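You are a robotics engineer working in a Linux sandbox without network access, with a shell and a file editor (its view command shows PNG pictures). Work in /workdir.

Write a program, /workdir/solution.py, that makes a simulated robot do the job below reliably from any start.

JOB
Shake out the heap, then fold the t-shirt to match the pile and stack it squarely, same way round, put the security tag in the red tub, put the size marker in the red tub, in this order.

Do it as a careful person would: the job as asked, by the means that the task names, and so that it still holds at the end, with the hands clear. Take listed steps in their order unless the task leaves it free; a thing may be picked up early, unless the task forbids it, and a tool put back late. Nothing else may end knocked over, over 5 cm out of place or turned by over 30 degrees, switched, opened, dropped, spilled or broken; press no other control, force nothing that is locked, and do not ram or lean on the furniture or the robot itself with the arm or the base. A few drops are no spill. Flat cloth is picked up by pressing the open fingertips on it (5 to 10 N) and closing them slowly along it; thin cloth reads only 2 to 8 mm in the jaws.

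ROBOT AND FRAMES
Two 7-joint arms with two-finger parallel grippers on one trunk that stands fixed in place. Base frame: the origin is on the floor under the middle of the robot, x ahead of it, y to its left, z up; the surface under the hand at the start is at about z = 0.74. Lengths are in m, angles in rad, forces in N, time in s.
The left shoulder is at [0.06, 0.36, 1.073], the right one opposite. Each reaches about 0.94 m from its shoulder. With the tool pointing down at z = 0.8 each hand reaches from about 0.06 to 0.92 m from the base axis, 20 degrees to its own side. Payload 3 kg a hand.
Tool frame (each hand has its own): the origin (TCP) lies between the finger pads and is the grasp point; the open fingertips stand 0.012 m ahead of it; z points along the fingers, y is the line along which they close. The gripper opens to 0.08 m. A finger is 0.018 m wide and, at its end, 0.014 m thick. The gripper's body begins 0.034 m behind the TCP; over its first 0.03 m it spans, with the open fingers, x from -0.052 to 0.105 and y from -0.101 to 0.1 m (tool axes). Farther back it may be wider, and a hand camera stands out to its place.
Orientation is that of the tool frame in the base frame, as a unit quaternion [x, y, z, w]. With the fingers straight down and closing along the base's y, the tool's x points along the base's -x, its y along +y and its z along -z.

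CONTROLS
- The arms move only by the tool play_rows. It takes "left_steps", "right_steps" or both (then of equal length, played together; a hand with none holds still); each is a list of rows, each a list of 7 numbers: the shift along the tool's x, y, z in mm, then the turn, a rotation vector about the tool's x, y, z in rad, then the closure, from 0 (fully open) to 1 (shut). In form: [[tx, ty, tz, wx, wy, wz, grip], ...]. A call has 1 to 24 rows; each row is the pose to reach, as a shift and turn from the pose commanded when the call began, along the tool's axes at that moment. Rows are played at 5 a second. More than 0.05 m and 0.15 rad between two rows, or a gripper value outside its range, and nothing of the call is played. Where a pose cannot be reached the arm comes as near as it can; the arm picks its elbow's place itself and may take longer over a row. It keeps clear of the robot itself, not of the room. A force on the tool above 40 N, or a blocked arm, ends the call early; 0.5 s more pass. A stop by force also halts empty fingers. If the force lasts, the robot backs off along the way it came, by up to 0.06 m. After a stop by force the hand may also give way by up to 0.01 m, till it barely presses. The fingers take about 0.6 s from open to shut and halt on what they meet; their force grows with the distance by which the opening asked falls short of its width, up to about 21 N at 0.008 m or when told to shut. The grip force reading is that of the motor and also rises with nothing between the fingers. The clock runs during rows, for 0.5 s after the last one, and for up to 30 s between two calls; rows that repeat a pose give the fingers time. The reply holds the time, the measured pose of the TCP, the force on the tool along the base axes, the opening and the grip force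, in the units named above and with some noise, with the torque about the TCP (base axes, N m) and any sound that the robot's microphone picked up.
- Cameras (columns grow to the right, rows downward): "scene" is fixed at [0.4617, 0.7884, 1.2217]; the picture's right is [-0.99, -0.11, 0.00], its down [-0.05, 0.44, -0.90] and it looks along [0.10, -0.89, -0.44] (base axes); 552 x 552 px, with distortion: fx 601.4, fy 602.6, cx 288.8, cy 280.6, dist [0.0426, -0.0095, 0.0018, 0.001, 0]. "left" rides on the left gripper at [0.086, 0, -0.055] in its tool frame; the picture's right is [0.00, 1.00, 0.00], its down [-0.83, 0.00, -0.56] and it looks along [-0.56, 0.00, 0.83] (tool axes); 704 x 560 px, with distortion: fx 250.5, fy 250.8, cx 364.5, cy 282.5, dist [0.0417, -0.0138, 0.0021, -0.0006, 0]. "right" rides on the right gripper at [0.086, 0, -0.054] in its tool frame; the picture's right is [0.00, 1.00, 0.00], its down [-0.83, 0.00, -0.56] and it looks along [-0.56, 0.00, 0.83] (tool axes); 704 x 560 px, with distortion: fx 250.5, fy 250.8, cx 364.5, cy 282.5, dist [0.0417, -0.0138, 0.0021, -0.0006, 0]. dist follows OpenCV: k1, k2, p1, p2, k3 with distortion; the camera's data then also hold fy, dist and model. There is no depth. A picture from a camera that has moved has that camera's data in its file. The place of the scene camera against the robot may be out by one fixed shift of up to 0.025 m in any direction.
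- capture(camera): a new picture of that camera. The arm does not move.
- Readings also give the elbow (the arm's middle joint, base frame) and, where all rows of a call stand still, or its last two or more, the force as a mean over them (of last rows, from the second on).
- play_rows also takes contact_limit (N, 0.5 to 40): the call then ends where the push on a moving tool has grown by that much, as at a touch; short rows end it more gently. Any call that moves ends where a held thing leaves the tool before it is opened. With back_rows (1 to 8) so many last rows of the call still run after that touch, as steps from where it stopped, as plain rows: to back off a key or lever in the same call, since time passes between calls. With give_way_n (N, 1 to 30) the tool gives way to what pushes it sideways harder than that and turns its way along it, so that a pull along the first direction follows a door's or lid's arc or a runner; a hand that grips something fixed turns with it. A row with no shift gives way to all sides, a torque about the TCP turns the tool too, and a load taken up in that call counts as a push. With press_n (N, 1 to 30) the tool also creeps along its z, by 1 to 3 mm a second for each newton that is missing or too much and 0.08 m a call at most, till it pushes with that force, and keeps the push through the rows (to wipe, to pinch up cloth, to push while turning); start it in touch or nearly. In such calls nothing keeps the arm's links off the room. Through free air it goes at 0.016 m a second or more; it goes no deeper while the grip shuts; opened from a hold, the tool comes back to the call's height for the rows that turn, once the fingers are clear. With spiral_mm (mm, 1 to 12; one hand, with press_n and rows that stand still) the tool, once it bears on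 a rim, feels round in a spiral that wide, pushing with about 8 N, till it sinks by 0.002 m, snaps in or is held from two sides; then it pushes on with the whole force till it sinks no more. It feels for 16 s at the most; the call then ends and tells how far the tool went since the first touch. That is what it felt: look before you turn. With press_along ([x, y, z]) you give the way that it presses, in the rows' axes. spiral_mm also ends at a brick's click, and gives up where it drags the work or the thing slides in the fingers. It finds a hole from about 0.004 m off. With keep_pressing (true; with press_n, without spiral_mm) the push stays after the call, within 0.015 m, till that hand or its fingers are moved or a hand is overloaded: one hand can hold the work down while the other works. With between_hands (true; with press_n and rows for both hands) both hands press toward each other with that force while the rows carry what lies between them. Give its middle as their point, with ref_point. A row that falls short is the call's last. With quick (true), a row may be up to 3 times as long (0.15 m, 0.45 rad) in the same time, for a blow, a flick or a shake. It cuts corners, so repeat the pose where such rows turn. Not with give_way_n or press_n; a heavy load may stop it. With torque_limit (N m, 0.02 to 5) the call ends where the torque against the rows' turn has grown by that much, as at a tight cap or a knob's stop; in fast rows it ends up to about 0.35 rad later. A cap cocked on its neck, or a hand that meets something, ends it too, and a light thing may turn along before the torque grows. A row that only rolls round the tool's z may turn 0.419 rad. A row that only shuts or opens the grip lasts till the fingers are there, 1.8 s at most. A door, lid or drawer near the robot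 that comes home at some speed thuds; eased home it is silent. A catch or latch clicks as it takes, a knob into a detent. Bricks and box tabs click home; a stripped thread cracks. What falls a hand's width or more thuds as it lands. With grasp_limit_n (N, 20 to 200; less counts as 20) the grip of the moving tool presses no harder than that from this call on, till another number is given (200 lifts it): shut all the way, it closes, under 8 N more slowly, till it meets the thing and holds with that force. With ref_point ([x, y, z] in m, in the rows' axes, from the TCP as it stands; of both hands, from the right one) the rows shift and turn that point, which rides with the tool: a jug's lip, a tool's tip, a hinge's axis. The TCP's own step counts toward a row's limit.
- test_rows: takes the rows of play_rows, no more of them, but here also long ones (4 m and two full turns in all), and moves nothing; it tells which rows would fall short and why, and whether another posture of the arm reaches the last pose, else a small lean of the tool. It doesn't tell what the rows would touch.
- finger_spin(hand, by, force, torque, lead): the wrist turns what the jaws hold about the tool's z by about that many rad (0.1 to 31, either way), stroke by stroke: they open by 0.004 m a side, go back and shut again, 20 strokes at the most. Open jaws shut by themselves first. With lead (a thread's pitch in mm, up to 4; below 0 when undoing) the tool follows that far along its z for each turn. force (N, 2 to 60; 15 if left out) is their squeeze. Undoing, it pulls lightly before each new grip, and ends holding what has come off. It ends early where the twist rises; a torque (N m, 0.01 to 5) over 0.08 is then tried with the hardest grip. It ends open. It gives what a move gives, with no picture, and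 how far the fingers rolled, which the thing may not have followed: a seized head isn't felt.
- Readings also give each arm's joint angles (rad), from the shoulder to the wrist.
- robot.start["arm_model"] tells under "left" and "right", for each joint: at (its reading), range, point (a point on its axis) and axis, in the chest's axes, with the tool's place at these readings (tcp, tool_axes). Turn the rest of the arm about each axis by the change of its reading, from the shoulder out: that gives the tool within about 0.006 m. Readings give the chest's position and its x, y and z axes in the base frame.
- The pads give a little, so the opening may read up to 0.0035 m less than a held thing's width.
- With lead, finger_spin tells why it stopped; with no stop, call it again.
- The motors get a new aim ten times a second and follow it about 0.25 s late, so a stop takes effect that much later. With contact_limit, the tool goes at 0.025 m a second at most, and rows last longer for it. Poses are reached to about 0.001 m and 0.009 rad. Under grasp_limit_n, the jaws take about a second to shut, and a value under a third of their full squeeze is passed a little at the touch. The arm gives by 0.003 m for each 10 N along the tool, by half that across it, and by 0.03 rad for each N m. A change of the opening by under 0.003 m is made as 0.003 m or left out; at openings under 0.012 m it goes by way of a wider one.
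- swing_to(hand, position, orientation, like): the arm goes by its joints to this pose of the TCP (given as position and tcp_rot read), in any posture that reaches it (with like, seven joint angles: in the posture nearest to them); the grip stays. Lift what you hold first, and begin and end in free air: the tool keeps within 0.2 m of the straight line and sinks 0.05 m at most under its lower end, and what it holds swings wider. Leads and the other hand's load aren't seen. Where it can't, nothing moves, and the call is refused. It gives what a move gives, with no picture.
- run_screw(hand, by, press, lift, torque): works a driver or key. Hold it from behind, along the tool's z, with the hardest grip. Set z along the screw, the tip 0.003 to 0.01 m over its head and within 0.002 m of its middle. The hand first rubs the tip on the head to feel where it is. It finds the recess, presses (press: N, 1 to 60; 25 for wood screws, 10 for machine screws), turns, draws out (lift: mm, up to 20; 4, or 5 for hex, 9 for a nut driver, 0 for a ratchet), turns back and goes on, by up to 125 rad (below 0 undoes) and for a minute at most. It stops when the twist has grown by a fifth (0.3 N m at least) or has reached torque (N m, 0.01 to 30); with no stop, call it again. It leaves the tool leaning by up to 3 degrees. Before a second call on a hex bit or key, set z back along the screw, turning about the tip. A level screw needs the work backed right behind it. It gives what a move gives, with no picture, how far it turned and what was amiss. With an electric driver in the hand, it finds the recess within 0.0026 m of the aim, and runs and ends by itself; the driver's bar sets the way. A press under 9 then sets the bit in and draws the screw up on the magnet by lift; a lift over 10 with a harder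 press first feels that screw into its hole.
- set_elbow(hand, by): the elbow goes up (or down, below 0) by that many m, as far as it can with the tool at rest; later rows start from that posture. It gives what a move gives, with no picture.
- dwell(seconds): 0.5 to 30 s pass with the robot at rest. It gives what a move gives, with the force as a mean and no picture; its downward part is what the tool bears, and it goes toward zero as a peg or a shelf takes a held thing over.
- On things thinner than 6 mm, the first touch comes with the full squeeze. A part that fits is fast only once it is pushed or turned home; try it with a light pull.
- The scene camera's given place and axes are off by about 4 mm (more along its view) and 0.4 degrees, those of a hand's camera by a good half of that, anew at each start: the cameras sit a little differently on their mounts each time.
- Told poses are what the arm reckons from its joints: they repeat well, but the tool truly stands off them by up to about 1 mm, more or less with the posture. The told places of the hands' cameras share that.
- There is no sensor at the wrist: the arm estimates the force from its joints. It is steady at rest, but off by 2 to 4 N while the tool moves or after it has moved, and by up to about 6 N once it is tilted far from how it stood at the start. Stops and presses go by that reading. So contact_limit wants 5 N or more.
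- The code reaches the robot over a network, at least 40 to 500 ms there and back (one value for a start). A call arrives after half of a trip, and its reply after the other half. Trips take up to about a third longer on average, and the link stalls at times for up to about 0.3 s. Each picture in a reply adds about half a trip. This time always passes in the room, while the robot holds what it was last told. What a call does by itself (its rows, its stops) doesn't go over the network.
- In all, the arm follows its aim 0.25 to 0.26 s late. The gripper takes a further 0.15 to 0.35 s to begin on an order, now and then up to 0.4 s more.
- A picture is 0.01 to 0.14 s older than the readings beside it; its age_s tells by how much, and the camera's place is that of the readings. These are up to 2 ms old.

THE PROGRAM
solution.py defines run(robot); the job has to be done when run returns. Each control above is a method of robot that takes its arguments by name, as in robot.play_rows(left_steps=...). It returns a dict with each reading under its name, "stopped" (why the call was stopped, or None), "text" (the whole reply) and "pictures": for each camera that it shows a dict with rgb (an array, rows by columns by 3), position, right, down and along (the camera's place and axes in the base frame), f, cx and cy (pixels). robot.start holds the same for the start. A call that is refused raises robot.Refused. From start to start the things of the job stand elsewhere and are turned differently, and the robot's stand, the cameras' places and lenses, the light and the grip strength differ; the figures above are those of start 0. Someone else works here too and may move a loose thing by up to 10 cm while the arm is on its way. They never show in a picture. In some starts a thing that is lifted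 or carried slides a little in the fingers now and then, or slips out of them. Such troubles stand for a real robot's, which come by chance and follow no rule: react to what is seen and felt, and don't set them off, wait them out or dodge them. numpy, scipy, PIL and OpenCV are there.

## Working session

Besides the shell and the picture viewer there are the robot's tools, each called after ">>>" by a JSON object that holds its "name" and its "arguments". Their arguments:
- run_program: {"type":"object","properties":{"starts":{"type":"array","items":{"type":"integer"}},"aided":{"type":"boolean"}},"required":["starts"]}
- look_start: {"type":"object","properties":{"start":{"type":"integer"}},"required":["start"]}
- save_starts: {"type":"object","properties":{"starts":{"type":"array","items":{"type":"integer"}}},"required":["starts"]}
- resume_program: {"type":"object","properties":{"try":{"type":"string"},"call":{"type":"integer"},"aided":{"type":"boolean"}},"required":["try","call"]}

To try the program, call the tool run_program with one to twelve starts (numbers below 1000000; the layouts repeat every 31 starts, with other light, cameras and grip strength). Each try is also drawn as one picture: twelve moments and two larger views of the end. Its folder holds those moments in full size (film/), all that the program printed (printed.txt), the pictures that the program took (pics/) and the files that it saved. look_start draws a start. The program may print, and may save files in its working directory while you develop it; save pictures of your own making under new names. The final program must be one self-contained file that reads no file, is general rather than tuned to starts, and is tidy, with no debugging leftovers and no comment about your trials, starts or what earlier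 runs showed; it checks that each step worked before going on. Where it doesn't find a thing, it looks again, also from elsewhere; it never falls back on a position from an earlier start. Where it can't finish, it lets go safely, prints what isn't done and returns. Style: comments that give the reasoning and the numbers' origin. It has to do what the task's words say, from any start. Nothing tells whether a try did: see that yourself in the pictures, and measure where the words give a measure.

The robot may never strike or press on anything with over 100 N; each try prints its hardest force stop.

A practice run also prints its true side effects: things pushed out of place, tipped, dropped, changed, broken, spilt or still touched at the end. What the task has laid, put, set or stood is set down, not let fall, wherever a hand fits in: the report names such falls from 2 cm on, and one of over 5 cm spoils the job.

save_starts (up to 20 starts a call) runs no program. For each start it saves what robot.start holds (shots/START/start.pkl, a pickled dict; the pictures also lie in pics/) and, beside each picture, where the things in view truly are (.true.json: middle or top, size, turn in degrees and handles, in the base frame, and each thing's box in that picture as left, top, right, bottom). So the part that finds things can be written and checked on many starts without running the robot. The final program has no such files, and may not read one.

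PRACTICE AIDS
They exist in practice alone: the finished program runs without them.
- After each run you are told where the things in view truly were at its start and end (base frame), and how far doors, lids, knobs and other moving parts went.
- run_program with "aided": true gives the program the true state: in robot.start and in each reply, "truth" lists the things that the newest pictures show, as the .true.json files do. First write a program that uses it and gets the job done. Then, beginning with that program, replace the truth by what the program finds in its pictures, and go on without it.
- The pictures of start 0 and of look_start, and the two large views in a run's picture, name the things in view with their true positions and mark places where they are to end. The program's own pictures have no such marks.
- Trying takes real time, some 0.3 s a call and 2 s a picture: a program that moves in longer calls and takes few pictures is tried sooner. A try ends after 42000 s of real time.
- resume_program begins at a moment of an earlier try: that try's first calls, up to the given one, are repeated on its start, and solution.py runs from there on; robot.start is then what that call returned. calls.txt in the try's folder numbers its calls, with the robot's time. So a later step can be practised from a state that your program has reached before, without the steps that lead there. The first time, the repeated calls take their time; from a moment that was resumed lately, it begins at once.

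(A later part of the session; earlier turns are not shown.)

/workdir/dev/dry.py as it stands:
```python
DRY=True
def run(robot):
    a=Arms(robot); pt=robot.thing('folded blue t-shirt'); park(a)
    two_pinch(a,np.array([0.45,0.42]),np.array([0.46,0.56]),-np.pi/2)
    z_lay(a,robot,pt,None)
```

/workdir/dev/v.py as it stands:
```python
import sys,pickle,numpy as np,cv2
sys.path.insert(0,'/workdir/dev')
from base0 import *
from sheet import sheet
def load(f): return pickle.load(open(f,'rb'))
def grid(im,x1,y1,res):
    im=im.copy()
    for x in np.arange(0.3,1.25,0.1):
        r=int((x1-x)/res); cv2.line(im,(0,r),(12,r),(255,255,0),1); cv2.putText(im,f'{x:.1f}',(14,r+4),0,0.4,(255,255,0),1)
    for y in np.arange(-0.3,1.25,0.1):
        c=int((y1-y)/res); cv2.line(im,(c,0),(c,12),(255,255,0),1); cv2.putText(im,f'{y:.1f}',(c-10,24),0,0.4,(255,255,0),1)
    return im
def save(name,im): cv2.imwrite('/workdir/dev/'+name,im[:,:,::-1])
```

```bash
cd /workdir && cat src/c_job.py
```

```text
STATION = np.array([0.445, 0.40])
HEM_HOLD = 0.296


class Line:
    def __init__(self, far, inward, drift=0.0, skew=0.0):
        self.far = np.array(far)
        self.inward = unit(np.array(inward))
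        self.across = left_of(-self.inward)
        self.drift, self.skew = drift, skew

    def point(self, run, width=0.0):
        between = heading(bearing(self.across) + np.interp(run, (0.22, 0.43), (0, self.skew)))
        return self.far + run * (self.inward + self.drift * self.across) + width * between


HEM_LINE = Line([0.70, 0.25], [-0.894, 0.447], skew=0.3)
WIDE_LINE = Line([0.665, 0.24], [-0.92, 0.39], drift=0.08)


def fit_hem(cloth):
    return Fit(cloth, hem_template, np.arange(-1.0, 0.25, 0.04), 0.03)


class Job:
    def __init__(self, robot):
        self.arms = Arms(robot)
        self.pile = None
        self.left_turn = 0.0

    # ---- looking ----

    def picture_from(self, position, lean=-0.25):
        here = self.arms.position("left")
        rise = [(at(here, max(here[2], 0.85)),)] * int(here[2] < 0.85)
        self.arms.move(left=rise + [(position, reaching("left", position, tool(0, lean)), OPEN, 0.1)])
        return self.arms.look("left")

    def survey(self, y=0.55):
        return Cloth(self.picture_from(np.array([0.66, y, 1.12])), self.pile)

    def locate_pile(self):
        guesses = [self.pile.centre] if self.pile else []
        for guess in guesses + [np.array([0.58, y]) for y in (0.1, 0.25, -0.05)]:
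            for _ in range(2):
                picture = self.picture_from(at(guess + [0.07, 0], 1.07))
                pile = find_pile(picture)
                if pile is None:
                    break
                if length(pile.centre - guess) < 0.04:
                    self.pile = pile
                    log("pile", pile.centre.round(3), round(bearing(pile.along), 3), round(pile.long, 3), round(pile.wide, 3), T_pile())  #dev
                    return picture
                guess = pile.centre
        raise Mishap("the pile was not found")

    def pile_left(self):
        return self.pile.corners()[:, 1].max()

    # ---- single moves ----

    def park_right(self):
        self.arms.swing("right", [0.45, -0.28, 1.05], FINGERS_DOWN, [0, 0, 0, 2.2, 0, 0.95, 0])

    def ready_right(self, angle=0.65):
        position = at(SHOULDER["right"][:2] + 0.66 * heading(angle), 0.99)
        self.arms.swing("right", position, stretched_right(position, 0.6), [angle - 0.1, 0.6, 0, 1.8, -0.3, 0.3, -2.7])

    def pinch(self, hand, xy, rot, gap, floor=TABLE_Z):
        arms, grip, back = self.arms, opening(gap), -rot[:, 2]
        edge = 0.009 * np.sign(np.round(rot[2, 0], 2)) * rot[:, 0]
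        touch = at(xy, floor + 0.004) + 0.012 * back + edge
        arms.move(**{hand: [(touch + 0.1 * back, rot, grip, 0.1), (touch + 0.025 * back,),
                            (touch + 0.007 * back, None, None, 0.012)]})
        here = arms.position(hand)
        arms.play({hand: [(here, rot, grip)] * 3 + [(here, rot, SHUT)]}, press_n=7,
                  press_along=list(map(float, rot.T @ -UP)))
        log("pinch", hand[0], T_what(xy), f"g{arms.gap(hand) * 1000:.1f}")  #dev
        if DRY: return True  #dev
        return 0.001 < arms.gap(hand) < 0.02

    def pinch_left(self, xy, closing, gap=0.04, later=0.0, floor=TABLE_Z):
        yaw = left_yaw(xy, closing, later)
        self.left_turn = yaw + later
        rot = tool(yaw)
        if wrist_span("left", at(xy, floor + 0.015), rot) > 0.708:
            rot = tool(yaw, 0.3 * np.sign(heading(yaw) @ (xy - SHOULDER["left"][:2])))
        return self.pinch("left", xy, rot, gap, floor)

    def right_can_pinch(self, xy):
        body = xy + np.array([[0.072, -0.08], [0.0, -0.045]])
        return (0.79 < length(xy - SHOULDER["right"][:2]) < 0.866 and length(xy - STATION) < 0.12
                and xy[0] > TABLE_EDGE + 0.008 and self.pile.outside(body).min() > 0.012)

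    def pinch_right(self, xy, gap=0.04):
        lean = np.interp(length(xy - SHOULDER["right"][:2]), (0.8, 0.86), (0.3, 0.6))
        return self.pinch("right", xy, stretched_right(at(xy, 0), lean), gap)

    def stroke(self, xy, shift, spin=0.0, gap=0.03, closing=None):
        arms, grip = self.arms, opening(gap)
        yaw = left_yaw(xy, left_of(shift) if closing is None else closing, spin)
        arms.move(left=[(at(xy, 0.85), tool(yaw), grip, 0.1), (at(xy, 0.775),), (at(xy, 0.759), None, None, 0.012)])
        z = arms.position("left")[2]
        shares = np.linspace(0, 1, int(length(shift) / 0.015) + 2)
        arms.play({"left": [(at(xy + k * shift, z), tool(yaw + k * spin), grip) for k in [0, *shares]]}, press_n=4)
        log("stroke", xy.round(2), shift.round(2), round(spin, 2))  #dev

    def pinch_outline(self, choose, cloth=None, hold=None):
        """Pinch, with the left hand, the point of the outline that `choose` picks."""
        for attempt in range(4):
            cloth = cloth or self.survey()
            point = choose(cloth)
            inward = cloth.inward(point)
            if point[0] < TABLE_EDGE + 0.004 and attempt < 2:
                on_table = cloth.points[cloth.points[:, 0] > TABLE_EDGE + 0.03]
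                if len(on_table):
                    self.stroke(on_table[length(on_table - point).argmin()], np.array([0.08, 0.0]))
                    cloth = None
                    continue
            if length(point - self.arms.position("right")[:2]) < 0.2:
                raise Mishap("the place to pinch is too near the other hand")
            later = 0.0
            if hold is not None:
                later = wrap(bearing(hold) - bearing(point - self.arms.position("right")[:2]))
            if self.pinch_left(point + (0.014 + 0.004 * attempt) * inward, inward, later=later):
                return point
            self.arms.move(left=[(None, None, 0.4)])
            cloth = None
        raise Mishap("the cloth could not be pinched")

    def shake(self, xy, drop):
        top = at(xy, TABLE_Z + drop + 0.04)
        rot = reaching("left", top + 0.02 * UP, tool(-0.6))
        here = self.arms.position("left")
        self.arms.move(left=[(at(here, max(here[2], 0.9)), None, None, 0.05), (top, rot, None, 0.08)])
        self.arms.play({"left": [(top + dz * UP, rot, SHUT) for dz in (-0.1, -0.1, 0.02, 0.02, -0.1, -0.1, 0, 0, 0, 0)]},
                       quick=True)
        self.check_hold("left")

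    def check_hold(self, *hands):
        if DRY: return  #dev
        for hand in hands:
            if self.arms.gap(hand) < 0.0008:
                raise Mishap(f"the shirt slipped from the {hand} hand")

    def shake_and_trail(self, drop):
        start = np.array([0.56, min(self.pile_left() + 0.06, 0.3)])
        way = unit(np.array([0.1, 1.0]))
        self.shake(start, drop)
        end = at(start + (drop + 0.07) * way, 0.77)
        self.arms.move(left=[(at(start + 0.11 * way, TABLE_Z + drop - 0.02),),
                             (end - at(0.03 * way, 0), reaching("left", end, tool(-0.6)), None, 0.06), (end,),
                             (None, None, 0.35)])
        return end[:2]

    def hand_over(self):
        arms = self.arms
        meet = np.array([0.55, 0.36, 0.975])
        out = unit(meet[:2] - SHOULDER["right"][:2])
        giving, taking = tool(bearing(out) - np.pi, 0.9), stretched_right(meet, 1.1)
        grasp = meet + 0.018 * giving[:, 2] - 0.016 * UP + 0.004 * taking[:, 2]
        back = -at(out, 0)
        arms.move(left=[(meet, giving, None, 0.05), (None,)],
                  right=[(grasp + 0.2 * back + 0.03 * UP, taking, 0.2, 0.05), (grasp + 0.1 * back, None, None, 0.1)])
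        arms.move(right=[(grasp + 0.04 * back,), (grasp, None, None, 0.02), (None, None, SHUT)])
        log("handover", f"g{arms.gap('right') * 1000:.1f}")  #dev
        self.check_hold("right")
        arms.move(left=[(None, None, 0.4)])
        arms.move(left=[(meet - 0.07 * giving[:, 2],), ([0.63, 0.56, 1.1], tool(-1.0), OPEN, 0.1)])

    def move_right(self, position, pace=0.03):
        position = np.array(position)
        self.arms.move(right=[(position, stretched_right(position), None, pace)])

    # ---- the shirt between both hands ----

    def pair_pose(self, line, run, z, width):
        right, left = at(line.point(run), z), at(line.point(run, width), z)
        return (right, stretched_right(right), SHUT), (left, reaching("left", left, tool(self.left_turn)), SHUT)

    def pair_to(self, line, width, *stops, pace=0.045):
        poses = [self.pair_pose(line, run, z, width) for run, z in stops]
        self.arms.move(right=[(*right, pace) for right, _ in poses], left=[(*left, pace) for _, left in poses])

    def lift_pair(self, width):
        arms = self.arms
        right, left = self.pair_pose(HEM_LINE, 0.22, 1.19, width)
        lifted = {hand: at(arms.position(hand), max(arms.position(hand)[2], 0.88)) for hand in SHOULDER}
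        arms.move(right=[(lifted["right"], None, None, 0.06), (*right, 0.06)],
                  left=[(lifted["left"], None, None, 0.06), (*left, 0.06)])
        self.check_hold("left", "right")

    def pull_taut(self):
        """Lift the shirt by both hands and part them till it is taut. Returns the width to hold it at."""
        arms = self.arms
        apart = lambda: length(arms.position("left") - arms.position("right"))
        start = np.clip(apart() - 0.04, 0.22, 0.35)
        self.lift_pair(start)
        if DRY: return 0.41  #dev
        widths = np.arange(start + 0.006, 0.42, 0.006)
        arms.play({"left": [self.pair_pose(HEM_LINE, 0.22, 1.19, w)[1] for w in widths]}, contact_limit=5)
        log("taut", round(start, 2), round(apart(), 3), "stop" * bool(arms.state["stopped"]))  #dev
        self.check_hold("left", "right")
        return max(0.22, apart() - (0.03 if arms.state["stopped"] else 0.005))

    def lay(self, line, width, runs, heights):
        shares = np.linspace(0, 1, 14)[1:]
        self.pair_to(line, width, *[(np.interp(k, (0, 1), runs), np.interp(k ** 1.25, (0, 1), heights)) for k in shares],
                     pace=0.048)

    def release(self, **wipes):
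        arms = self.arms
        arms.move(**{hand: [(None, None, 0.72)] for hand in wipes})
        ends = {hand: arms.position(hand) + at(wipe, 0) for hand, wipe in wipes.items()}
        arms.move(**{hand: [(end, None, None, 0.012), (end - 0.09 * arms.rotation(hand)[:, 2],)]
                     for hand, end in ends.items()})

    def put_down_left(self, wipe):
        here = self.arms.position("left")
        rot = reaching("left", at(here, 0.77), tool(self.left_turn))
        self.arms.move(left=[(at(here, 0.768 + 0.1 * np.hypot(*rot[:2, 2])), rot, None, 0.03)])
        self.release(left=wipe)

    def drop_right(self):
        arms = self.arms
        arms.move(right=[(None, None, 0.4)])
        here = arms.position("right")
        back = here - 0.05 * arms.rotation("right")[:, 2]
        clear = at(here[:2] - 0.13 * unit((here - SHOULDER["right"])[:2]), 0.95)
        arms.move(right=[(back, None, None, 0.03), (clear, stretched_right(clear, 0.25), None, 0.07)])
        self.ready_right()

    def lay_by_hem(self):
        line, width = HEM_LINE, HEM_HOLD
        self.lift_pair(width)
        self.pair_to(line, width, *[(0.44, 1.19)] * 4, (0.43, 1.05))
        self.lay(line, width, (0.43, 0.012), (1.05, 0.802))
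        self.check_hold("left", "right")
        lowest = 0.78 if self.pile_left() < 0.22 else 0.802
        right, _ = self.pair_pose(line, 0.012, lowest, width)
        _, left = self.pair_pose(line, 0.0, 0.768, width)
        self.arms.move(right=[(*right, 0.02)], left=[(*left, 0.02)])
        self.release(left=-0.025 * line.inward, right=0.025 * heading(-0.9))
        self.move_right([0.55, 0.05, 0.98], 0.07)
        self.park_right()

    def lay_wide(self):
        line, width = WIDE_LINE, self.pull_taut()
        self.pair_to(line, width, (0.34, 1.19), (0.34, 1.19), (0.34, 1.19), (0.33, 1.10))
        self.lay(line, width, (0.33, 0.0), (1.10, 0.83))
        self.put_down_left(0.02 * line.across)
        return width

    # ---- step 1: shake out and open out ----

    def lift_heap(self):
        for z in (0.812, 0.79, 0.77):
            picture = self.picture_from(np.array([0.72, self.pile.centre[1] + 0.3, 1.1]))
            centre = Cloth(picture, self.pile, 0.785).points.mean(0)
            log("heap", centre.round(3), T_shirt())  #dev
            self.arms.move(left=[(at(centre, 0.9), reaching("left", at(centre, 0.9), tool()), 0.3, 0.1),
                                 (at(centre, z), None, None, 0.03), (None, None, SHUT)])
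            if self.arms.gap("left") > 0.001:
                return
            self.arms.move(left=[(None, None, 0.3)])
        raise Mishap("the heap could not be gripped")

    def pinch_diagonal(self):
        self.shake(np.array([0.62, 0.7]), 0.5)
        self.ready_right(1.0)
        self.hand_over()
        self.move_right([0.54, 0.28, 0.93])
        held = self.arms.position("right")[:2]
        self.pinch_outline(lambda cloth: cloth.best(length(cloth.outline - held) - 0.1 * cloth.cover
                                                    - (cloth.outline[:, 1] < 0.45)), None, HEM_LINE.across)

    def open_out(self):
        line = WIDE_LINE
        for _ in range(4):
            T_cap()  #dev
            self.pinch_diagonal()
            for second_lay in (False, True):
                width = self.lay_wide()
                cloth = self.survey()
                across, depth = (cloth.points - line.far) @ line.across, (cloth.points - line.far) @ line.inward
                right, left = (depth[abs(across - a) < 0.03].max(initial=0) for a in (0.08, width - 0.08))
                misfit = fit_hem(cloth).misfit
                log("wide area", round(cloth.area, 3), "depths", round(right, 2), round(left, 2), "hem", round(misfit, 3))  #dev
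                if misfit < 0.023 and min(right, left) > 0.15:
                    return self.drop_right()
                if second_lay or right > left + 0.025:
                    break
                self.pinch_outline(lambda cloth: cloth.corner(line.inward + 0.9 * line.across), cloth, HEM_LINE.across)
            self.drop_right()
            self.park_right()
            self.pinch_outline(lambda cloth: cloth.corner(line.inward - 0.5 * line.across))
        raise Mishap("the shirt did not open out")

    def take_hem(self):
        for _ in range(6):
            cloth = self.survey()
            fit = fit_hem(cloth)
            right, left = (cloth.corner(side * fit.side - fit.up, fit.point(0, 0.15 * side)) for side in (-1, 1))
            log("hem", round(fit.misfit, 3), right.round(3), left.round(3))  #dev
            if fit.misfit > 0.06:
                raise Mishap("the hem does not lie free")
            across = unit(left - right)
            up = -left_of(across)
            spot = right + 0.013 * up + 0.012 * across
            shift = STATION - spot
            if self.right_can_pinch(spot):
                if self.pinch_right(spot, 0.036):
                    break
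                self.release(right=np.zeros(2))
                self.ready_right()
            elif shift @ across > 0.015 and spot[0] > TABLE_EDGE + 0.008:
                self.stroke(left + 0.025 * (up - across), (shift @ across + 0.005) * across)
            elif shift @ up > 0:
                self.stroke(right + 0.07 * up + 0.03 * across, shift + 0.01 * up)
            else:
                self.stroke(right + 0.025 * (up + across), shift)
        else:
            raise Mishap("the right hem corner could not be pinched")
        later = wrap(bearing(HEM_LINE.across) - bearing(across))
        for inset in (0.013, 0.02):
            if self.pinch_left(left + inset * up - 0.012 * across, up, 0.036, later):
                return
            self.release(left=np.zeros(2))
        raise Mishap("the left hem corner could not be pinched")

    def front_is_up(self, fit):
        neck = fit.point(0.395)
        front, back = neck_seams(self.picture_from(at(neck + [0.04, 0], 0.92)), neck, fit.up)
        log("seams", round(front, 3), round(back, 3), T_face())  #dev
        return front > 0.04

    # ---- step 2: fold ----

    def fitted(self):
        cloth = self.survey(0.5)
        fit = Fit(cloth, shirt_template, np.pi + np.arange(-0.7, 0.4, 0.025), 0.22)
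        log("fit", round(fit.misfit, 3), fit.point(0.415).round(3), round(wrap(bearing(fit.up) - np.pi), 2), "area", round(cloth.area, 3))  #dev
        if fit.misfit > 0.2:
            raise Mishap("the shirt does not lie flat")
        return cloth, fit

    def draw_onto_table(self):
        for _ in range(5):
            cloth, fit = self.fitted()
            overhang = TABLE_EDGE - min(fit.point(0.393, 0.133)[0], fit.point(0.42)[0])
            crowding = 0.02 - min(self.pile.outside(fit.point(*corner)) for corner in ((0.24, 0.193), (0.333, 0.24)))
            if overhang > 0.005:
                spin = (overhang + 0.008) / 0.28
                self.stroke(fit.point(0.04, -0.03), -spin * (0.33 * fit.side + 0.15 * fit.up), spin, FULL_GAP, fit.side)
            elif crowding > 0.01:
                self.stroke(fit.point(0.29, -0.13), np.array([0.01, crowding + 0.005]), 0, FULL_GAP, fit.up)
            else:
                break
        return cloth, fit

    def carry_edge(self, edge, out, travel, height):
        for inset in (0.009, 0.014):
            grasp = edge - inset * out
            if self.pinch_left(grasp, out, 0.03):
                break
            self.release(left=np.zeros(2))
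        else:
            raise Mishap("a sleeve could not be pinched")
        z = self.arms.position("left")[2]
        angles = np.linspace(0, np.pi, max(7, int(length(travel) / 0.018)))[1:]
        arc = [at(grasp + travel * (1 - np.cos(a)) / 2, z + (0.768 - z) * a / np.pi + height * np.sin(a)) for a in angles]
        self.arms.move(left=[(point,) for point in arc])
        self.check_hold("left")
        self.release(left=min(0.05, 0.4 * length(travel) + 0.01) * unit(travel))

    def pull_sleeves_out(self, cloth, fit):
        for sign in (1, -1):
            up, side = fit.local(cloth.outline)
            shoulder = (sign * side)[abs(up - 0.36) < 0.005].max(initial=0)
            tip = cloth.best(np.where(up > 0.15, sign * side, 0))
            log("shoulder", sign, round(shoulder, 3), np.round(fit.local(tip), 2))  #dev
            if shoulder < 0.16 and sign * fit.local(tip)[1] > 0.18:
                self.carry_edge(tip, -cloth.inward(tip), fit.point(0.335, sign * 0.235) - tip, 0.015)
                cloth, fit = self.fitted()
        return cloth, fit

    def fold_sides(self, cloth, fit):
        half = STRIP_HALF
        for sign in (1, -1):
            up, side = fit.local(cloth.outline)
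            cuff = cloth.best(np.where((up > 0.275) & (up < 0.32), sign * side, 0))
            depth = sign * fit.local(cuff)[1] - half
            out = sign * fit.side
            self.carry_edge(cuff, out, UPSHIFT(self) * depth * fit.up - (2 * depth - 0.057) * out, 0.55 * depth - 0.006)
            cloth = self.survey(0.5)
            up, side = fit.local(cloth.outline)
            log("profile", sign, round(depth, 3), [int(1000 * (sign * side)[abs(up - h) < 0.015].max(initial=-0.1)) for h in (0.03, 0.1, 0.2, 0.28, 0.33, 0.38)])  #dev
            edge = (sign * side)[(up > 0.27) & (up < 0.38)].max(initial=0)
            if edge > 0.135:
                raise Mishap("a sleeve did not fold in")
            half = np.clip(2 * STRIP_HALF + 0.004 - edge, 0.065, 0.1)
        return cloth

    def shoulders(self, cloth):
        fit = Fit(cloth, strip_template, np.pi + np.arange(-0.7, 0.5, 0.03), 0.35)
        up, side = fit.local(cloth.outline)
        band = side[abs(up - 0.345) < 0.03]
        if fit.misfit > 0.2 or len(band) == 0:
            raise Mishap("the folded sides have come undone")
        spots = [cloth.best(np.where(abs(side - a) < 0.004, up, 0)) - 0.014 * fit.up
                 for a in (band.max() - 0.018, band.min() + 0.018)]
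        log("strip", round(fit.misfit, 3), round(wrap(bearing(fit.up) - np.pi), 2), round(np.ptp(band), 3), spots[0].round(3), spots[1].round(3))  #dev
        return fit, *spots

    def take_shoulders(self, cloth):
        for attempt in range(5):
            fit, right, left = self.shoulders(cloth)
            if not self.right_can_pinch(right) or left[0] < TABLE_EDGE + 0.008:
                goal = np.array([STATION[0], max(STATION[1], self.pile_left() + 0.095)])
                spin = wrap(np.pi - 0.08 - bearing(fit.up))
                contact = fit.point(0.335, 0.015)
                end = goal + turn(spin * UP)[:2, :2] @ (contact - right)
                self.stroke(contact, end - contact, spin, FULL_GAP, fit.side)
            else:
                self.ready_right()
                if self.pinch_right(right):
                    break
                self.release(right=np.zeros(2))
                self.ready_right()
            cloth = self.survey(0.5)
        else:
            raise Mishap("the right shoulder could not be pinched")
        later = wrap(bearing(self.pile.along) - bearing(-fit.up))
        for deeper in (0, 0.008):
            if self.pinch_left(left - deeper * fit.up, fit.up, later=later):
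                return
            self.release(left=np.zeros(2))
        raise Mishap("the left shoulder could not be pinched")

    def lay_on_pile(self):
        arms, pile = self.arms, self.pile
        right, left = arms.position("right")[:2], arms.position("left")[:2]
        width, middle, facing = length(left - right), (left + right) / 2, bearing(left - right) - np.pi / 2
        rots = {hand: arms.rotation(hand) for hand in SHOULDER}

        def carry(*stops):
            routes = {"left": [], "right": []}
            for xy, z, angle, pace in stops:
                for hand, side in (("left", 1), ("right", -1)):
                    position = at(xy + side * width / 2 * left_of(heading(angle)), z)
                    spin = angle - facing
                    if hand == "right":
                        spin = min(spin, 0.5 + bearing(position - SHOULDER[hand]) - bearing(right - SHOULDER[hand][:2]))
                    routes[hand].append((position, reaching(hand, position, turn(spin * UP) @ rots[hand]), None, pace))
            arms.move(**routes)

        def over_pile(along, above, pace=0.025):
            return pile.centre + along * pile.along, PILE_TOP + above, bearing(pile.along), pace

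        carry((middle, 0.79, facing, 0.02), (middle + [0.04, -0.015], 0.95, facing, 0.04),
              (middle + [0.07, -0.09], 1.23, facing, 0.04), *[over_pile(0.075, 0.455, 0.03)] * 7)
        self.check_hold("left", "right")
        T_snap(arms, "hang")  #dev
        carry(over_pile(0.055, 0.428, 0.02), over_pile(-0.14, 0.22))
        T_snap(arms, "half")  #dev
        carry(over_pile(-0.05, 0.183), over_pile(0.03, 0.113), over_pile(0.078, 0.04, 0.02), over_pile(0.078, 0.04))
        self.release(left=0.05 * pile.along, right=0.05 * pile.along)
        arms.move(right=[(arms.position("right") + [-0.05, -0.12, 0.05],)])
        self.park_right()

    def let_go(self):
        arms = self.arms
        holding = [hand for hand in SHOULDER if arms.grip[hand] > 0.9 and arms.gap(hand) > 0.0008]
        if len(holding) == 2:
            arms.move(right=[(None, None, 0.3)])
        for hand in SHOULDER:
            if hand not in holding[:1]:
                arms.move(**{hand: [(None, None, 0.3), (at(arms.position(hand), max(arms.position(hand)[2], 0.93)),)]})
        if holding == ["right"]:
            arms.move(left=[([0.6, 0.75, 1.1], tool(-0.6), None, 0.08)])
            for position in (at(arms.position("right"), 1.2), [0.5, 0.43, 1.2], [0.5, 0.43, 1.0], [0.55, 0.36, 0.83]):
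                self.move_right(position, 0.045)
            self.release(right=np.zeros(2))
        self.park_right()
        if "left" in holding:
            self.shake_and_trail(0.5)
        arms.swing("left", [0.66, 0.55, 1.12], tool(0, -0.25), [-0.2, 0.5, -0.2, 1.2, 0, 1.7, -0.4])

    def lay_face_down(self, released):
        self.pinch_outline(lambda cloth: cloth.best(-cloth.cover - (length(cloth.outline - released) < 0.1)))
        for _ in range(3):
            self.open_out()
            self.take_hem()
            self.lay_by_hem()
            cloth, fit = self.draw_onto_table()
            if not self.front_is_up(fit) or ANYFACE:
                return self.pull_sleeves_out(cloth, fit)
            self.pinch_outline(lambda cloth: cloth.corner(0.3 * fit.up - fit.side), cloth)
        raise Mishap("the shirt does not come to lie on its front")

    def fold_and_stack(self):
        for attempt in range(ATTEMPTS):
            try:
                released = np.zeros(2)
                if attempt == 0:
                    self.lift_heap()
                    released = self.shake_and_trail(0.36)
                cloth = self.fold_sides(*self.lay_face_down(released))
                self.locate_pile()
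                self.take_shoulders(cloth)
                self.lay_on_pile()
                self.picture_from(at(self.pile.centre + [0.07, 0], 1.07))
                self.picture_from(at(self.pile.centre + [-0.08, 0.0], 0.95), 0.2)  #dev
                self.picture_from(at(self.pile.centre + [0.12, 0.0], 0.95), -0.4)  #dev
                self.arms.move(left=[([0.6, 0.6, 1.15],)])  #dev
                T_snap(self.arms, "end")  #dev
                return True
            except Mishap as mishap:
                log("MISHAP", mishap)  #dev
                if attempt + 1 == ATTEMPTS: return False  #dev
                self.let_go()
        return False


def run(robot):
    job = Job(robot)
    job.park_right()
    job.locate_pile()
    job.fold_and_stack()
```

```bash
cd /workdir && cat src/z_dev.py src/dry.py dev/fin.py dev/brief.py && ls && ls runs 2>/dev/null | tail; python3 dev/fin.py 030 11,24,26
```

```text
# ---- development hooks (not part of the final program) ----
import pickle as _pk, time as _tm, builtins as _bi
_T0=_tm.time(); _NOW={'t':0.0,'n':0,'truth':None,'shirt':None,'pile':None}
def log(*a):
    with open('log.txt','a') as f: _bi.print(f"[{_NOW['t']:6.1f}s c{_NOW['n']} r{_tm.time()-_T0:.0f}]",*a,file=f)
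def _thing(name):
    t=[t for t in (_NOW['truth'] or []) if t['name']==name and 'centre' in t]
    return max(t,key=lambda t:t['centre'][2]) if t else None
def T_pile():
    t=_thing('folded blue t-shirt'); return t and (t['centre'][:2],round(np.radians(t['yaw']+90),3))
def T_shirt(): return _NOW['shirt'] and _NOW['shirt']['centre']
def _C(): t=_NOW['shirt']; return np.array(t['own_corners']+[t['neck']])[:,:2]
def T_what(p):
    if not _NOW['shirt']: return '?'
    D=length(_C()-p); o=np.argsort(D)
    return '/'.join(f"{['h0','h1','s2','s3','n'][k]}:{int(D[k]*100)}" for k in o[:3] if k==o[0] or D[k]<0.08)
def T_face():
    if not _NOW['shirt']: return '?'
    C=_C(); v=C[4]-C[:2].mean(0); return ('h0-left' if left_of(v)@(C[0]-C[1])>0 else 'h0-right')+f" neck {C[4]}"
def UPSHIFT(job): return (0.05,0.15)[int(job.pile.centre[1]*1000+0.5)//7%2]
def T_cap():
    if _NOW['t']>CAP: raise RuntimeError('cap')
def T_snap(arms,txt):
    arms.look('scene'); t=_thing('blue t-shirt'); log(txt,t and {k:t[k] for k in (('own_corners','neck','corners','top_z') if txt=='end' else ('own_corners',))})
class _Spy:
    def __init__(s,robot): s._r=robot; s.start=robot.start; s.Refused=robot.Refused; s._k=0; _NOW['truth']=robot.start.get('truth'); _NOW['shirt']=_thing('blue t-shirt')
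    def __getattr__(s,name):
        fn=getattr(s._r,name)
        def call(**kw):
            r=fn(**kw); _NOW['t']=r.get('time',_NOW['t']); _NOW['n']+=1
            if name=='capture':
                s._k+=1; cam=kw['camera']; _NOW['truth']=r.get('truth'); t=_thing('blue t-shirt'); _NOW['shirt']=t or _NOW['shirt']
                _pk.dump(dict(r['pictures'][cam],truth=r.get('truth'),state={k:v for k,v in r.items() if k not in('pictures','truth','text')}),open(f'p{s._k:02d}_{cam}.pkl','wb'))
                log('picture',s._k,cam,*([f"open {t['lies_open']} top {t['top_z']}"] if t else []))
            elif name in('play_rows','swing_to'):
                o={k:v for k,v in kw.items() if not k.endswith('_steps') and k not in('press_along','orientation','like','position')}
                with open('moves.txt','a') as f:
                    _bi.print(_NOW['n'],r['time'],o,*[f"| {h[0]} n{len(kw.get(h+'_steps',''))} {r[h+'_position']} gap {r[h+'_finger_gap']} F {r[h+'_contact_force']} q {r[h+'_joint angles']}" for h in('left','right') if h+'_steps' in kw or kw.get('hand')==h],file=f)
                    extra=[l for l in r['text'].split('\n') if not l.startswith(('left_','right_','time','chest')) and 'allow a turn' not in l]
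                    if extra: _bi.print('     ',extra,file=f)
                if r['stopped']: log('STOP',r['stopped'][:110])
            return r
        return call
_run=run
def run(robot):
    import traceback
    open('t0.txt','w').write(_tm.ctime())
    try: _run(_Spy(robot))
    except Exception: log(traceback.format_exc()); _bi.print('EXC',traceback.format_exc()[-250:])

DRY=True; ATTEMPTS=1
def run(robot):
    job=Job(robot); a=job.arms
    def step(name,f,*x):
        try: f(*x); log('ok',name)
        except Mishap as m: log('FAIL',name,m)
    job.park_right(); job.locate_pile()
    job.lift_heap(); job.shake(np.array([0.6,0.5]),0.3); a.move(left=[([0.72,0.72,0.95],tool(-0.6)),([0.80,0.74,0.8],tool(-0.3,0.6)),(None,None,0.2),([0.66,0.55,0.95],tool(0))])
    job.ready_right()
    step('pr',job.pinch_right,np.array([0.455,0.38])); job.pinch_left(np.array([0.58,0.64]),np.array([1,-0.4])); step('far',job.lay_by_hem)
    step('st',job.stroke,np.array([0.79,0.41]),np.array([0.05,0.04]),0.15,0.08,np.array([-0.45,-0.9]))
    step('st',job.stroke,np.array([0.53,0.52]),np.array([0.0,-0.06]),0.25,0.08,np.array([-0.3,-0.9]))
    step('pk',job.picture_from,at(job.pile.centre + [-0.08, 0.0], 0.95), 0.2); step('pk',job.picture_from,at(job.pile.centre + [0.12, 0.0], 0.95), -0.4)
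import sys,glob; sys.path.insert(0,'/workdir/dev')
from t_wide import *
from v import save,sheet
import cv2
# fin.py run starts : strip before lift, final top view (pile box drawn), scene views
run=sys.argv[1]; ims=[]
for st in sys.argv[2].split(','):
    d=f'/workdir/runs/{run}_start{st}'; pile=pile_of(d); al=sorted(glob.glob(d+'/p*_*.pkl')); sc=[i for i,f in enumerate(al) if 'scene' in f]
    def top(f,c,z,half=(0.17,0.15),cell=0.001):
        p=load(f); v=S.TopView(p,np.array(c),half,z,cell); im=v.rgb.astype(np.uint8).copy()
        px=lambda q:tuple(int(t) for t in ((np.array(q[:2])-v.xy[0,0])/cell)[::-1])
        T=[t for t in p['truth'] if t['name']=='blue t-shirt']
        if z>0.77:
            cv2.polylines(im,[np.array([px(q) for q in pile.corners(0.006)[[0,1,3,2]]])],True,(255,255,255),1)
            if T: cv2.polylines(im,[np.array([px(q) for q in T[0]['corners']])],True,(255,0,0),1)
        if T:
            for k,q in enumerate(T[0]['own_corners']+[T[0]['neck']]): cv2.circle(im,px(q),3,[(255,0,0),(255,128,0),(0,255,0),(0,255,255),(255,255,0)][k],-1)
        im=im[::-1,::-1].copy(); cv2.putText(im,st,(3,14),0,0.5,(0,0,0),1); return im
    ims.append(top(al[sc[-3]-1],(0.63,0.46),0.745,(0.255,0.18),0.0015))
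    for k in (-3,-2): 
        ims.append(cv2.resize(load(al[sc[k]])['rgb'][60:400,130:430],None,fx=1,fy=1))
    ims.append(top(al[sc[-2]+1],pile.centre,0.797))
    ims.append(cv2.resize(load(al[sc[-1]])['rgb'][160:387,160:360],None,fx=1.5,fy=1.5)[:340])
H=340; rows=[np.hstack([np.pad(i,((0,H-i.shape[0]),(0,0),(0,0))) for i in ims[k:k+5]]) for k in range(0,len(ims),5)]
save('o.png',np.vstack(rows))
import sys,glob,re
only=sys.argv[2].split(',') if len(sys.argv)>2 else None
for d in sorted(glob.glob(f'/workdir/runs/{sys.argv[1]}_start*'),key=lambda d:int(d.split('start')[1])):
    if only and d.split('start')[1] not in only: continue
    out=[]
    for l in open(d+'/log.txt'):
        m=re.match(r'\[\s*([\d.]+)s c(\d+) r\d+\] (.*)',l)
        if not m:
            if 'Error' in l or 'Mishap:' in l: out.append(l.strip()[-70:])
            continue
        t,c,x=m.groups(); w=x.split()
        if w[0]=='picture': out.append(f"[p{w[1]} c{c} {w[4] if len(w)>4 else ''}]")
        elif w[0] in('pile','heap'): out=[] if float(t)<30 else out
        elif w[0] in('STOP','Traceback'):
            if 'as much as was asked' not in x and w[0]=='STOP': out.append(x[:70])
        else: out.append(x.replace('pinch l ','L:').replace('pinch r ','R:').replace('handover ','HO:'))
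    print('#'+d.split('start')[-1],t+'s:',' '.join(out))
dev
mk.sh
pics
runs
shots
solution.py
src
start0
030_start11
030_start14
030_start16
030_start20
030_start23
030_start24
030_start26
030_start3
030_start4
030_start9
```

View /workdir/dev/o.png

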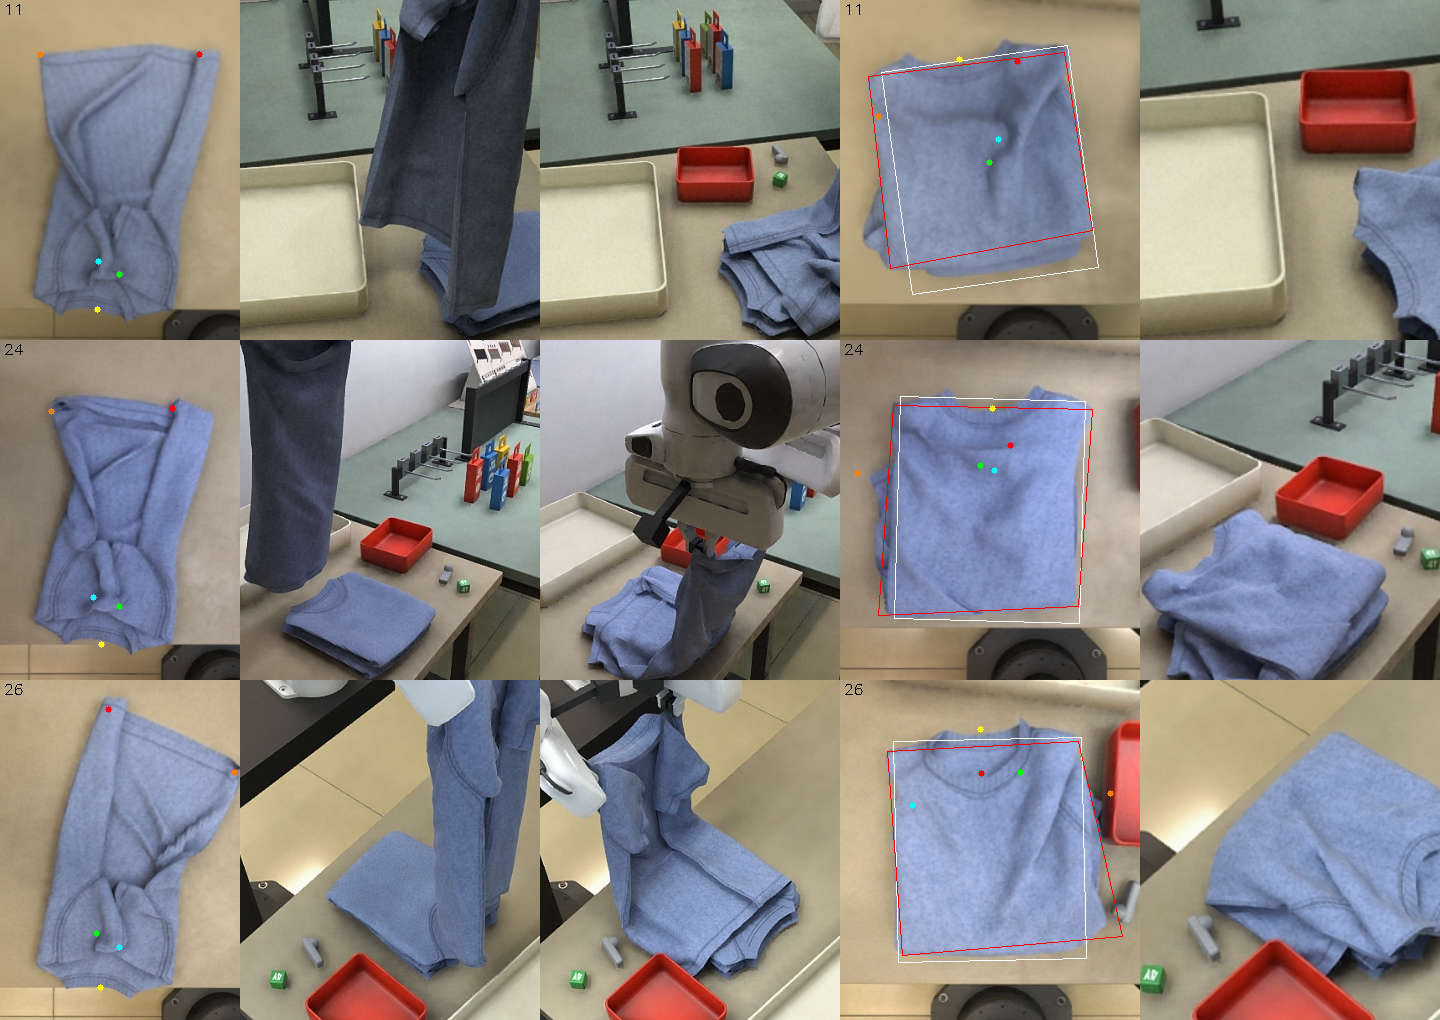

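```bash
cd /workdir && cat dev/tp.py; ls runs/014_start4 runs/015* runs/016_start4 runs/017_start4 | head -120; cat runs/016_start4/log.txt | head -40
```

```text
import sys,glob,re
sys.path.insert(0,'/workdir/dev'); sys.path.insert(0,'/workdir')
from v import load,save,sheet
import numpy as np,cv2,solution as S
# tp.py out cols cell run:start:p-p ...   fixed frame x .36...95, y .1...95
def top(f,cell,centre=(0.64,0.5),half=(0.29,0.36)):
    p=load(f); t=[t for t in (p.get('truth') or []) if t['name']=='blue t-shirt']
    v=S.TopView(p,np.array(centre),half,cell=cell); im=v.rgb.astype(np.uint8).copy()
    def px(q): u=(np.array(q[:2])-v.xy[0,0])/cell; return (int(u[1]),int(u[0]))
    if t:
        for k,q in enumerate(t[0]['own_corners']+[t[0]['neck']]):
            cv2.circle(im,px(q),4,[(255,0,0),(255,128,0),(0,255,0),(0,255,255),(255,255,0)][k],-1 if q[2]<0.8 else 1)
    r=p['state'].get('right_position')
    if r: cv2.drawMarker(im,px(r),(255,0,255),0,10,1)
    im=im[::-1,::-1].copy()
    cv2.putText(im,f.split('/')[-2].split('start')[-1]+' '+f.split('/')[-1][:3]+(f" {t[0]['lies_open']}" if t else ''),(3,14),0,0.45,(0,0,0),1)
    return im
def files(specs):
    out=[]
    for s in specs:
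        run,st,ps=s.split(':')
        for a in st.split(','):
            for p in ps.split(','):
                al=sorted(glob.glob(f'/workdir/runs/{run}_start{a}/p*_*.pkl'))
                if p.startswith('L'): out.append([f for f in al if 'left' in f][-int(p[1:] or 1)]); continue
                lo,hi=(p.split('-')*2)[:2] if '-' not in p else p.split('-')
                out+=[f for f in al if int(lo)<=int(f.split('/')[-1][1:3])<=int(hi)]
    return out
if __name__=='__main__':
    out,cols,cell=sys.argv[1],int(sys.argv[2]),float(sys.argv[3])
    save(out,sheet([top(f,cell) for f in files(sys.argv[4:])],cols))
runs/014_start4:
calls.txt
film
film.png
log.txt
moves.txt
p01_left.pkl
p02_left.pkl
p03_left.pkl
p04_left.pkl
p05_left.pkl
p06_left.pkl
p07_left.pkl
pics
printed.txt
solution.py

runs/015_start13:
calls.txt
film
film.png
log.txt
moves.txt
p01_left.pkl
pics
printed.txt
solution.py

runs/015_start27:
calls.txt
film
film.png
log.txt
moves.txt
p01_left.pkl
pics
printed.txt
solution.py

runs/016_start4:
calls.txt
film
film.png
log.txt
moves.txt
p01_left.pkl
p02_left.pkl
p03_left.pkl
p04_left.pkl
p05_left.pkl
p06_left.pkl
p07_left.pkl
p08_scene.pkl
pics
printed.txt
solution.py

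runs/017_start4:
calls.txt
film
film.png
log.txt
moves.txt
p01_left.pkl
p02_left.pkl
p03_left.pkl
p04_left.pkl
p05_left.pkl
p06_scene.pkl
p07_scene.pkl
p08_scene.pkl
p09_left.pkl
p10_right.pkl
p11_scene.pkl
p12_left.pkl
p13_scene.pkl
pics
printed.txt
solution.py
[   0.0s c1 r129] picture 1 left open 0.92 top 0.767
[ 169.4s c3 r144] slid [0.771 0.5   0.755] [-1.3  1.   3.2]
[ 171.5s c5 r152] picture 2 left open 0.94 top 0.767
[ 171.5s c5 r152] L -1 0.147 0.024
[ 177.8s c7 r172] pinched left [0.814 0.359 0.756] [0.2 0.7 5.9] 0.0037
[ 183.9s c10 r203] picture 3 left open 0.88 top 0.772
[ 183.9s c10 r203] profile [(-95, 139), (-121, 138), (-146, 142), (-249, 224), (-186, 199)] -0.011
[ 183.9s c10 r203] U -1 0.25 0.295
[ 195.2s c12 r245] pinched left [0.538 0.279 0.755] [-1.5 -0.2  7.8] 0.0034
[ 202.4s c15 r295] picture 4 left open 0.7 top 0.773
[ 202.4s c15 r295] profile [(-95, 139), (-105, 139), (-96, 142), (-83, 224), (-77, 199)] -0.01
[ 202.4s c15 r295] L 1 0.138 0.022
[ 209.3s c17 r319] pinched left [0.835 0.626 0.758] [-1.9 -0.9  8. ] 0.0
[ 214.7s c20 r339] picture 5 left open 0.7 top 0.773
[ 214.7s c20 r340] profile [(-99, 138), (-107, 139), (-97, 146), (-77, 238), (-69, 183)] -0.001
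[ 214.7s c20 r340] U 1 0.235 0.298
[ 221.7s c22 r363] pinched left [0.569 0.744 0.755] [-0.8  0.8  7.4] 0.0031
[ 229.3s c25 r414] picture 6 left open 0.49 top 0.773
[ 229.3s c25 r414] profile [(-99, 96), (-107, 90), (-97, 83), (-77, 76), (-69, 77)] -0.001
[ 234.8s c27 r438] slid [0.65  0.472 0.758] [0.  2.3 3.6]
[ 237.6s c29 r450] picture 7 left open 0.48 top 0.773
[ 237.6s c29 r450] shoulder [0.472 0.428] 0.376
[ 237.6s c29 r450] shoulder [0.446 0.56 ] 0.412
[ 250.5s c33 r475] pinched right [0.479 0.414 0.764] [ 1.5 -1.5 -0.7] 0.0405
[ 259.7s c35 r536] pinched left [0.461 0.559 0.757] [1.2 0.  6.6] 0.0034
[ 259.7s c36 r540] picture 8 scene open 0.49 top 0.773
[ 262.5s c37 r559] Traceback (most recent call last):
  File "solution.py", line 389, in run
    try: _run(_Spy(robot))
         ~~~~^^^^^^^^^^^^^
  File "solution.py", line 347, in run
    P.go((P.c+[0.01,0],0.79,P.h0,0.02),(P.c+[0.10,-0.02],0.95,P.h0,0.04),(P.c+[0.14,-0.06],1.19,P.h0,0.04),(T(0.10),1.20,h,0.03),*[(T(0.10),1.20,h,0.03)]*6)
    ~~~~^^^^^^^^^^^^^^^^^^^^^^^^^^^^^^^^^^^^^^^^^^^^^^^^^^^^^^^^^^^^^^^^^^^^^^^^^^^^^^^^^^^^^^^^^^^^^^^^^^^^^^^^^^^^^^^^^^^^^^^^^^^^^^^^^^^^^^^^^^^^^^^^^^^^
  File "solution.py", line 294, in go
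    s.a.move(right=R,left=L)
    ~~~~~~~~^^^^^^^^^^^^^^^^
  File "solution.py", line 142, in move
    self.play(tracks, **({"quick": True} if quick else {}))
    ~~~~~~~~~^^^^^^^^^^^^^^^^^^^^^^^^^^^^^^^^^^^^^^^^^^^^^^
  File "solution.py", line 117, in play
```

```bash
cd /workdir && python3 dev/tp.py o.png 4 0.0018 014:4:4-7 016:4:3-6 017:4:2-5; cat runs/014_start4/log.txt | cut -c1-160 | tail -25; python3 - <<'E'
import sys,glob,pickle
for f in sorted(glob.glob('/workdir/runs/030_start4/p*scene.pkl'))[-1:]:
    p=pickle.load(open(f,'rb'))
    for t in p['truth']:
        if 'shirt' in t['name']: print(t)
E
```

```text
[ 178.4s c18 r242] L 1 0.104 0.027
[ 178.4s c18 r242] L -1 0.145 0.025
[ 184.7s c20 r267] pinched [0.776 0.372 0.757] 0.0027
[ 190.5s c23 r298] picture 5 left open 0.59 top 0.774
[ 190.5s c23 r298] U -1 0.238 0.29
[ 196.9s c25 r319] pinched [0.505 0.293 0.756] 0.0031
[ 203.3s c28 r365] picture 6 left open 0.44 top 0.777
[ 210.0s c30 r410] pinched [0.789 0.502 0.756] 0.0034
[ 216.5s c33 r483] picture 7 left open 0.21 top 0.811
[ 225.8s c35 r556] pinched [0.602 0.511 0.755] 0.0003
[ 225.8s c35 r556] Traceback (most recent call last):
  File "solution.py", line 323, in run
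    try: _run(_Spy(robot))
         ~~~~^^^^^^^^^^^^^
  File "solution.py", line 287, in run
    transfer(a,robot,PT,o,u,v)
    ~~~~~~~~^^^^^^^^^^^^^^^^^^
  File "solution.py", line 271, in transfer
    pinch(a,q,yaw,0.05,0.79); R=tool(yaw+later); pc=pile[:2]
    ~~~~~^^^^^^^^^^^^^^^^^^^
  File "solution.py", line 182, in pinch
    if a.gap('left')<0.001: raise Mishap('empty')
                            ^^^^^^^^^^^^^^^^^^^^^
<run_path>.Mishap: empty

{'name': 'blue t-shirt', 'centre': [0.562, 0.151, 0.798], 'corners': [[0.461, 0.233, 0.805], [0.492, 0.038, 0.792], [0.669, 0.053, 0.803], [0.659, 0.245, 0.8]], 'top_z': 0.825, 'own_corners': [[0.664, 0.199, 0.793], [0.644, 0.129, 0.785], [0.613, 0.163, 0.791], [0.535, 0.237, 0.794]], 'lies_open': 0.28, 'neck': [0.671, 0.167, 0.786]}
```

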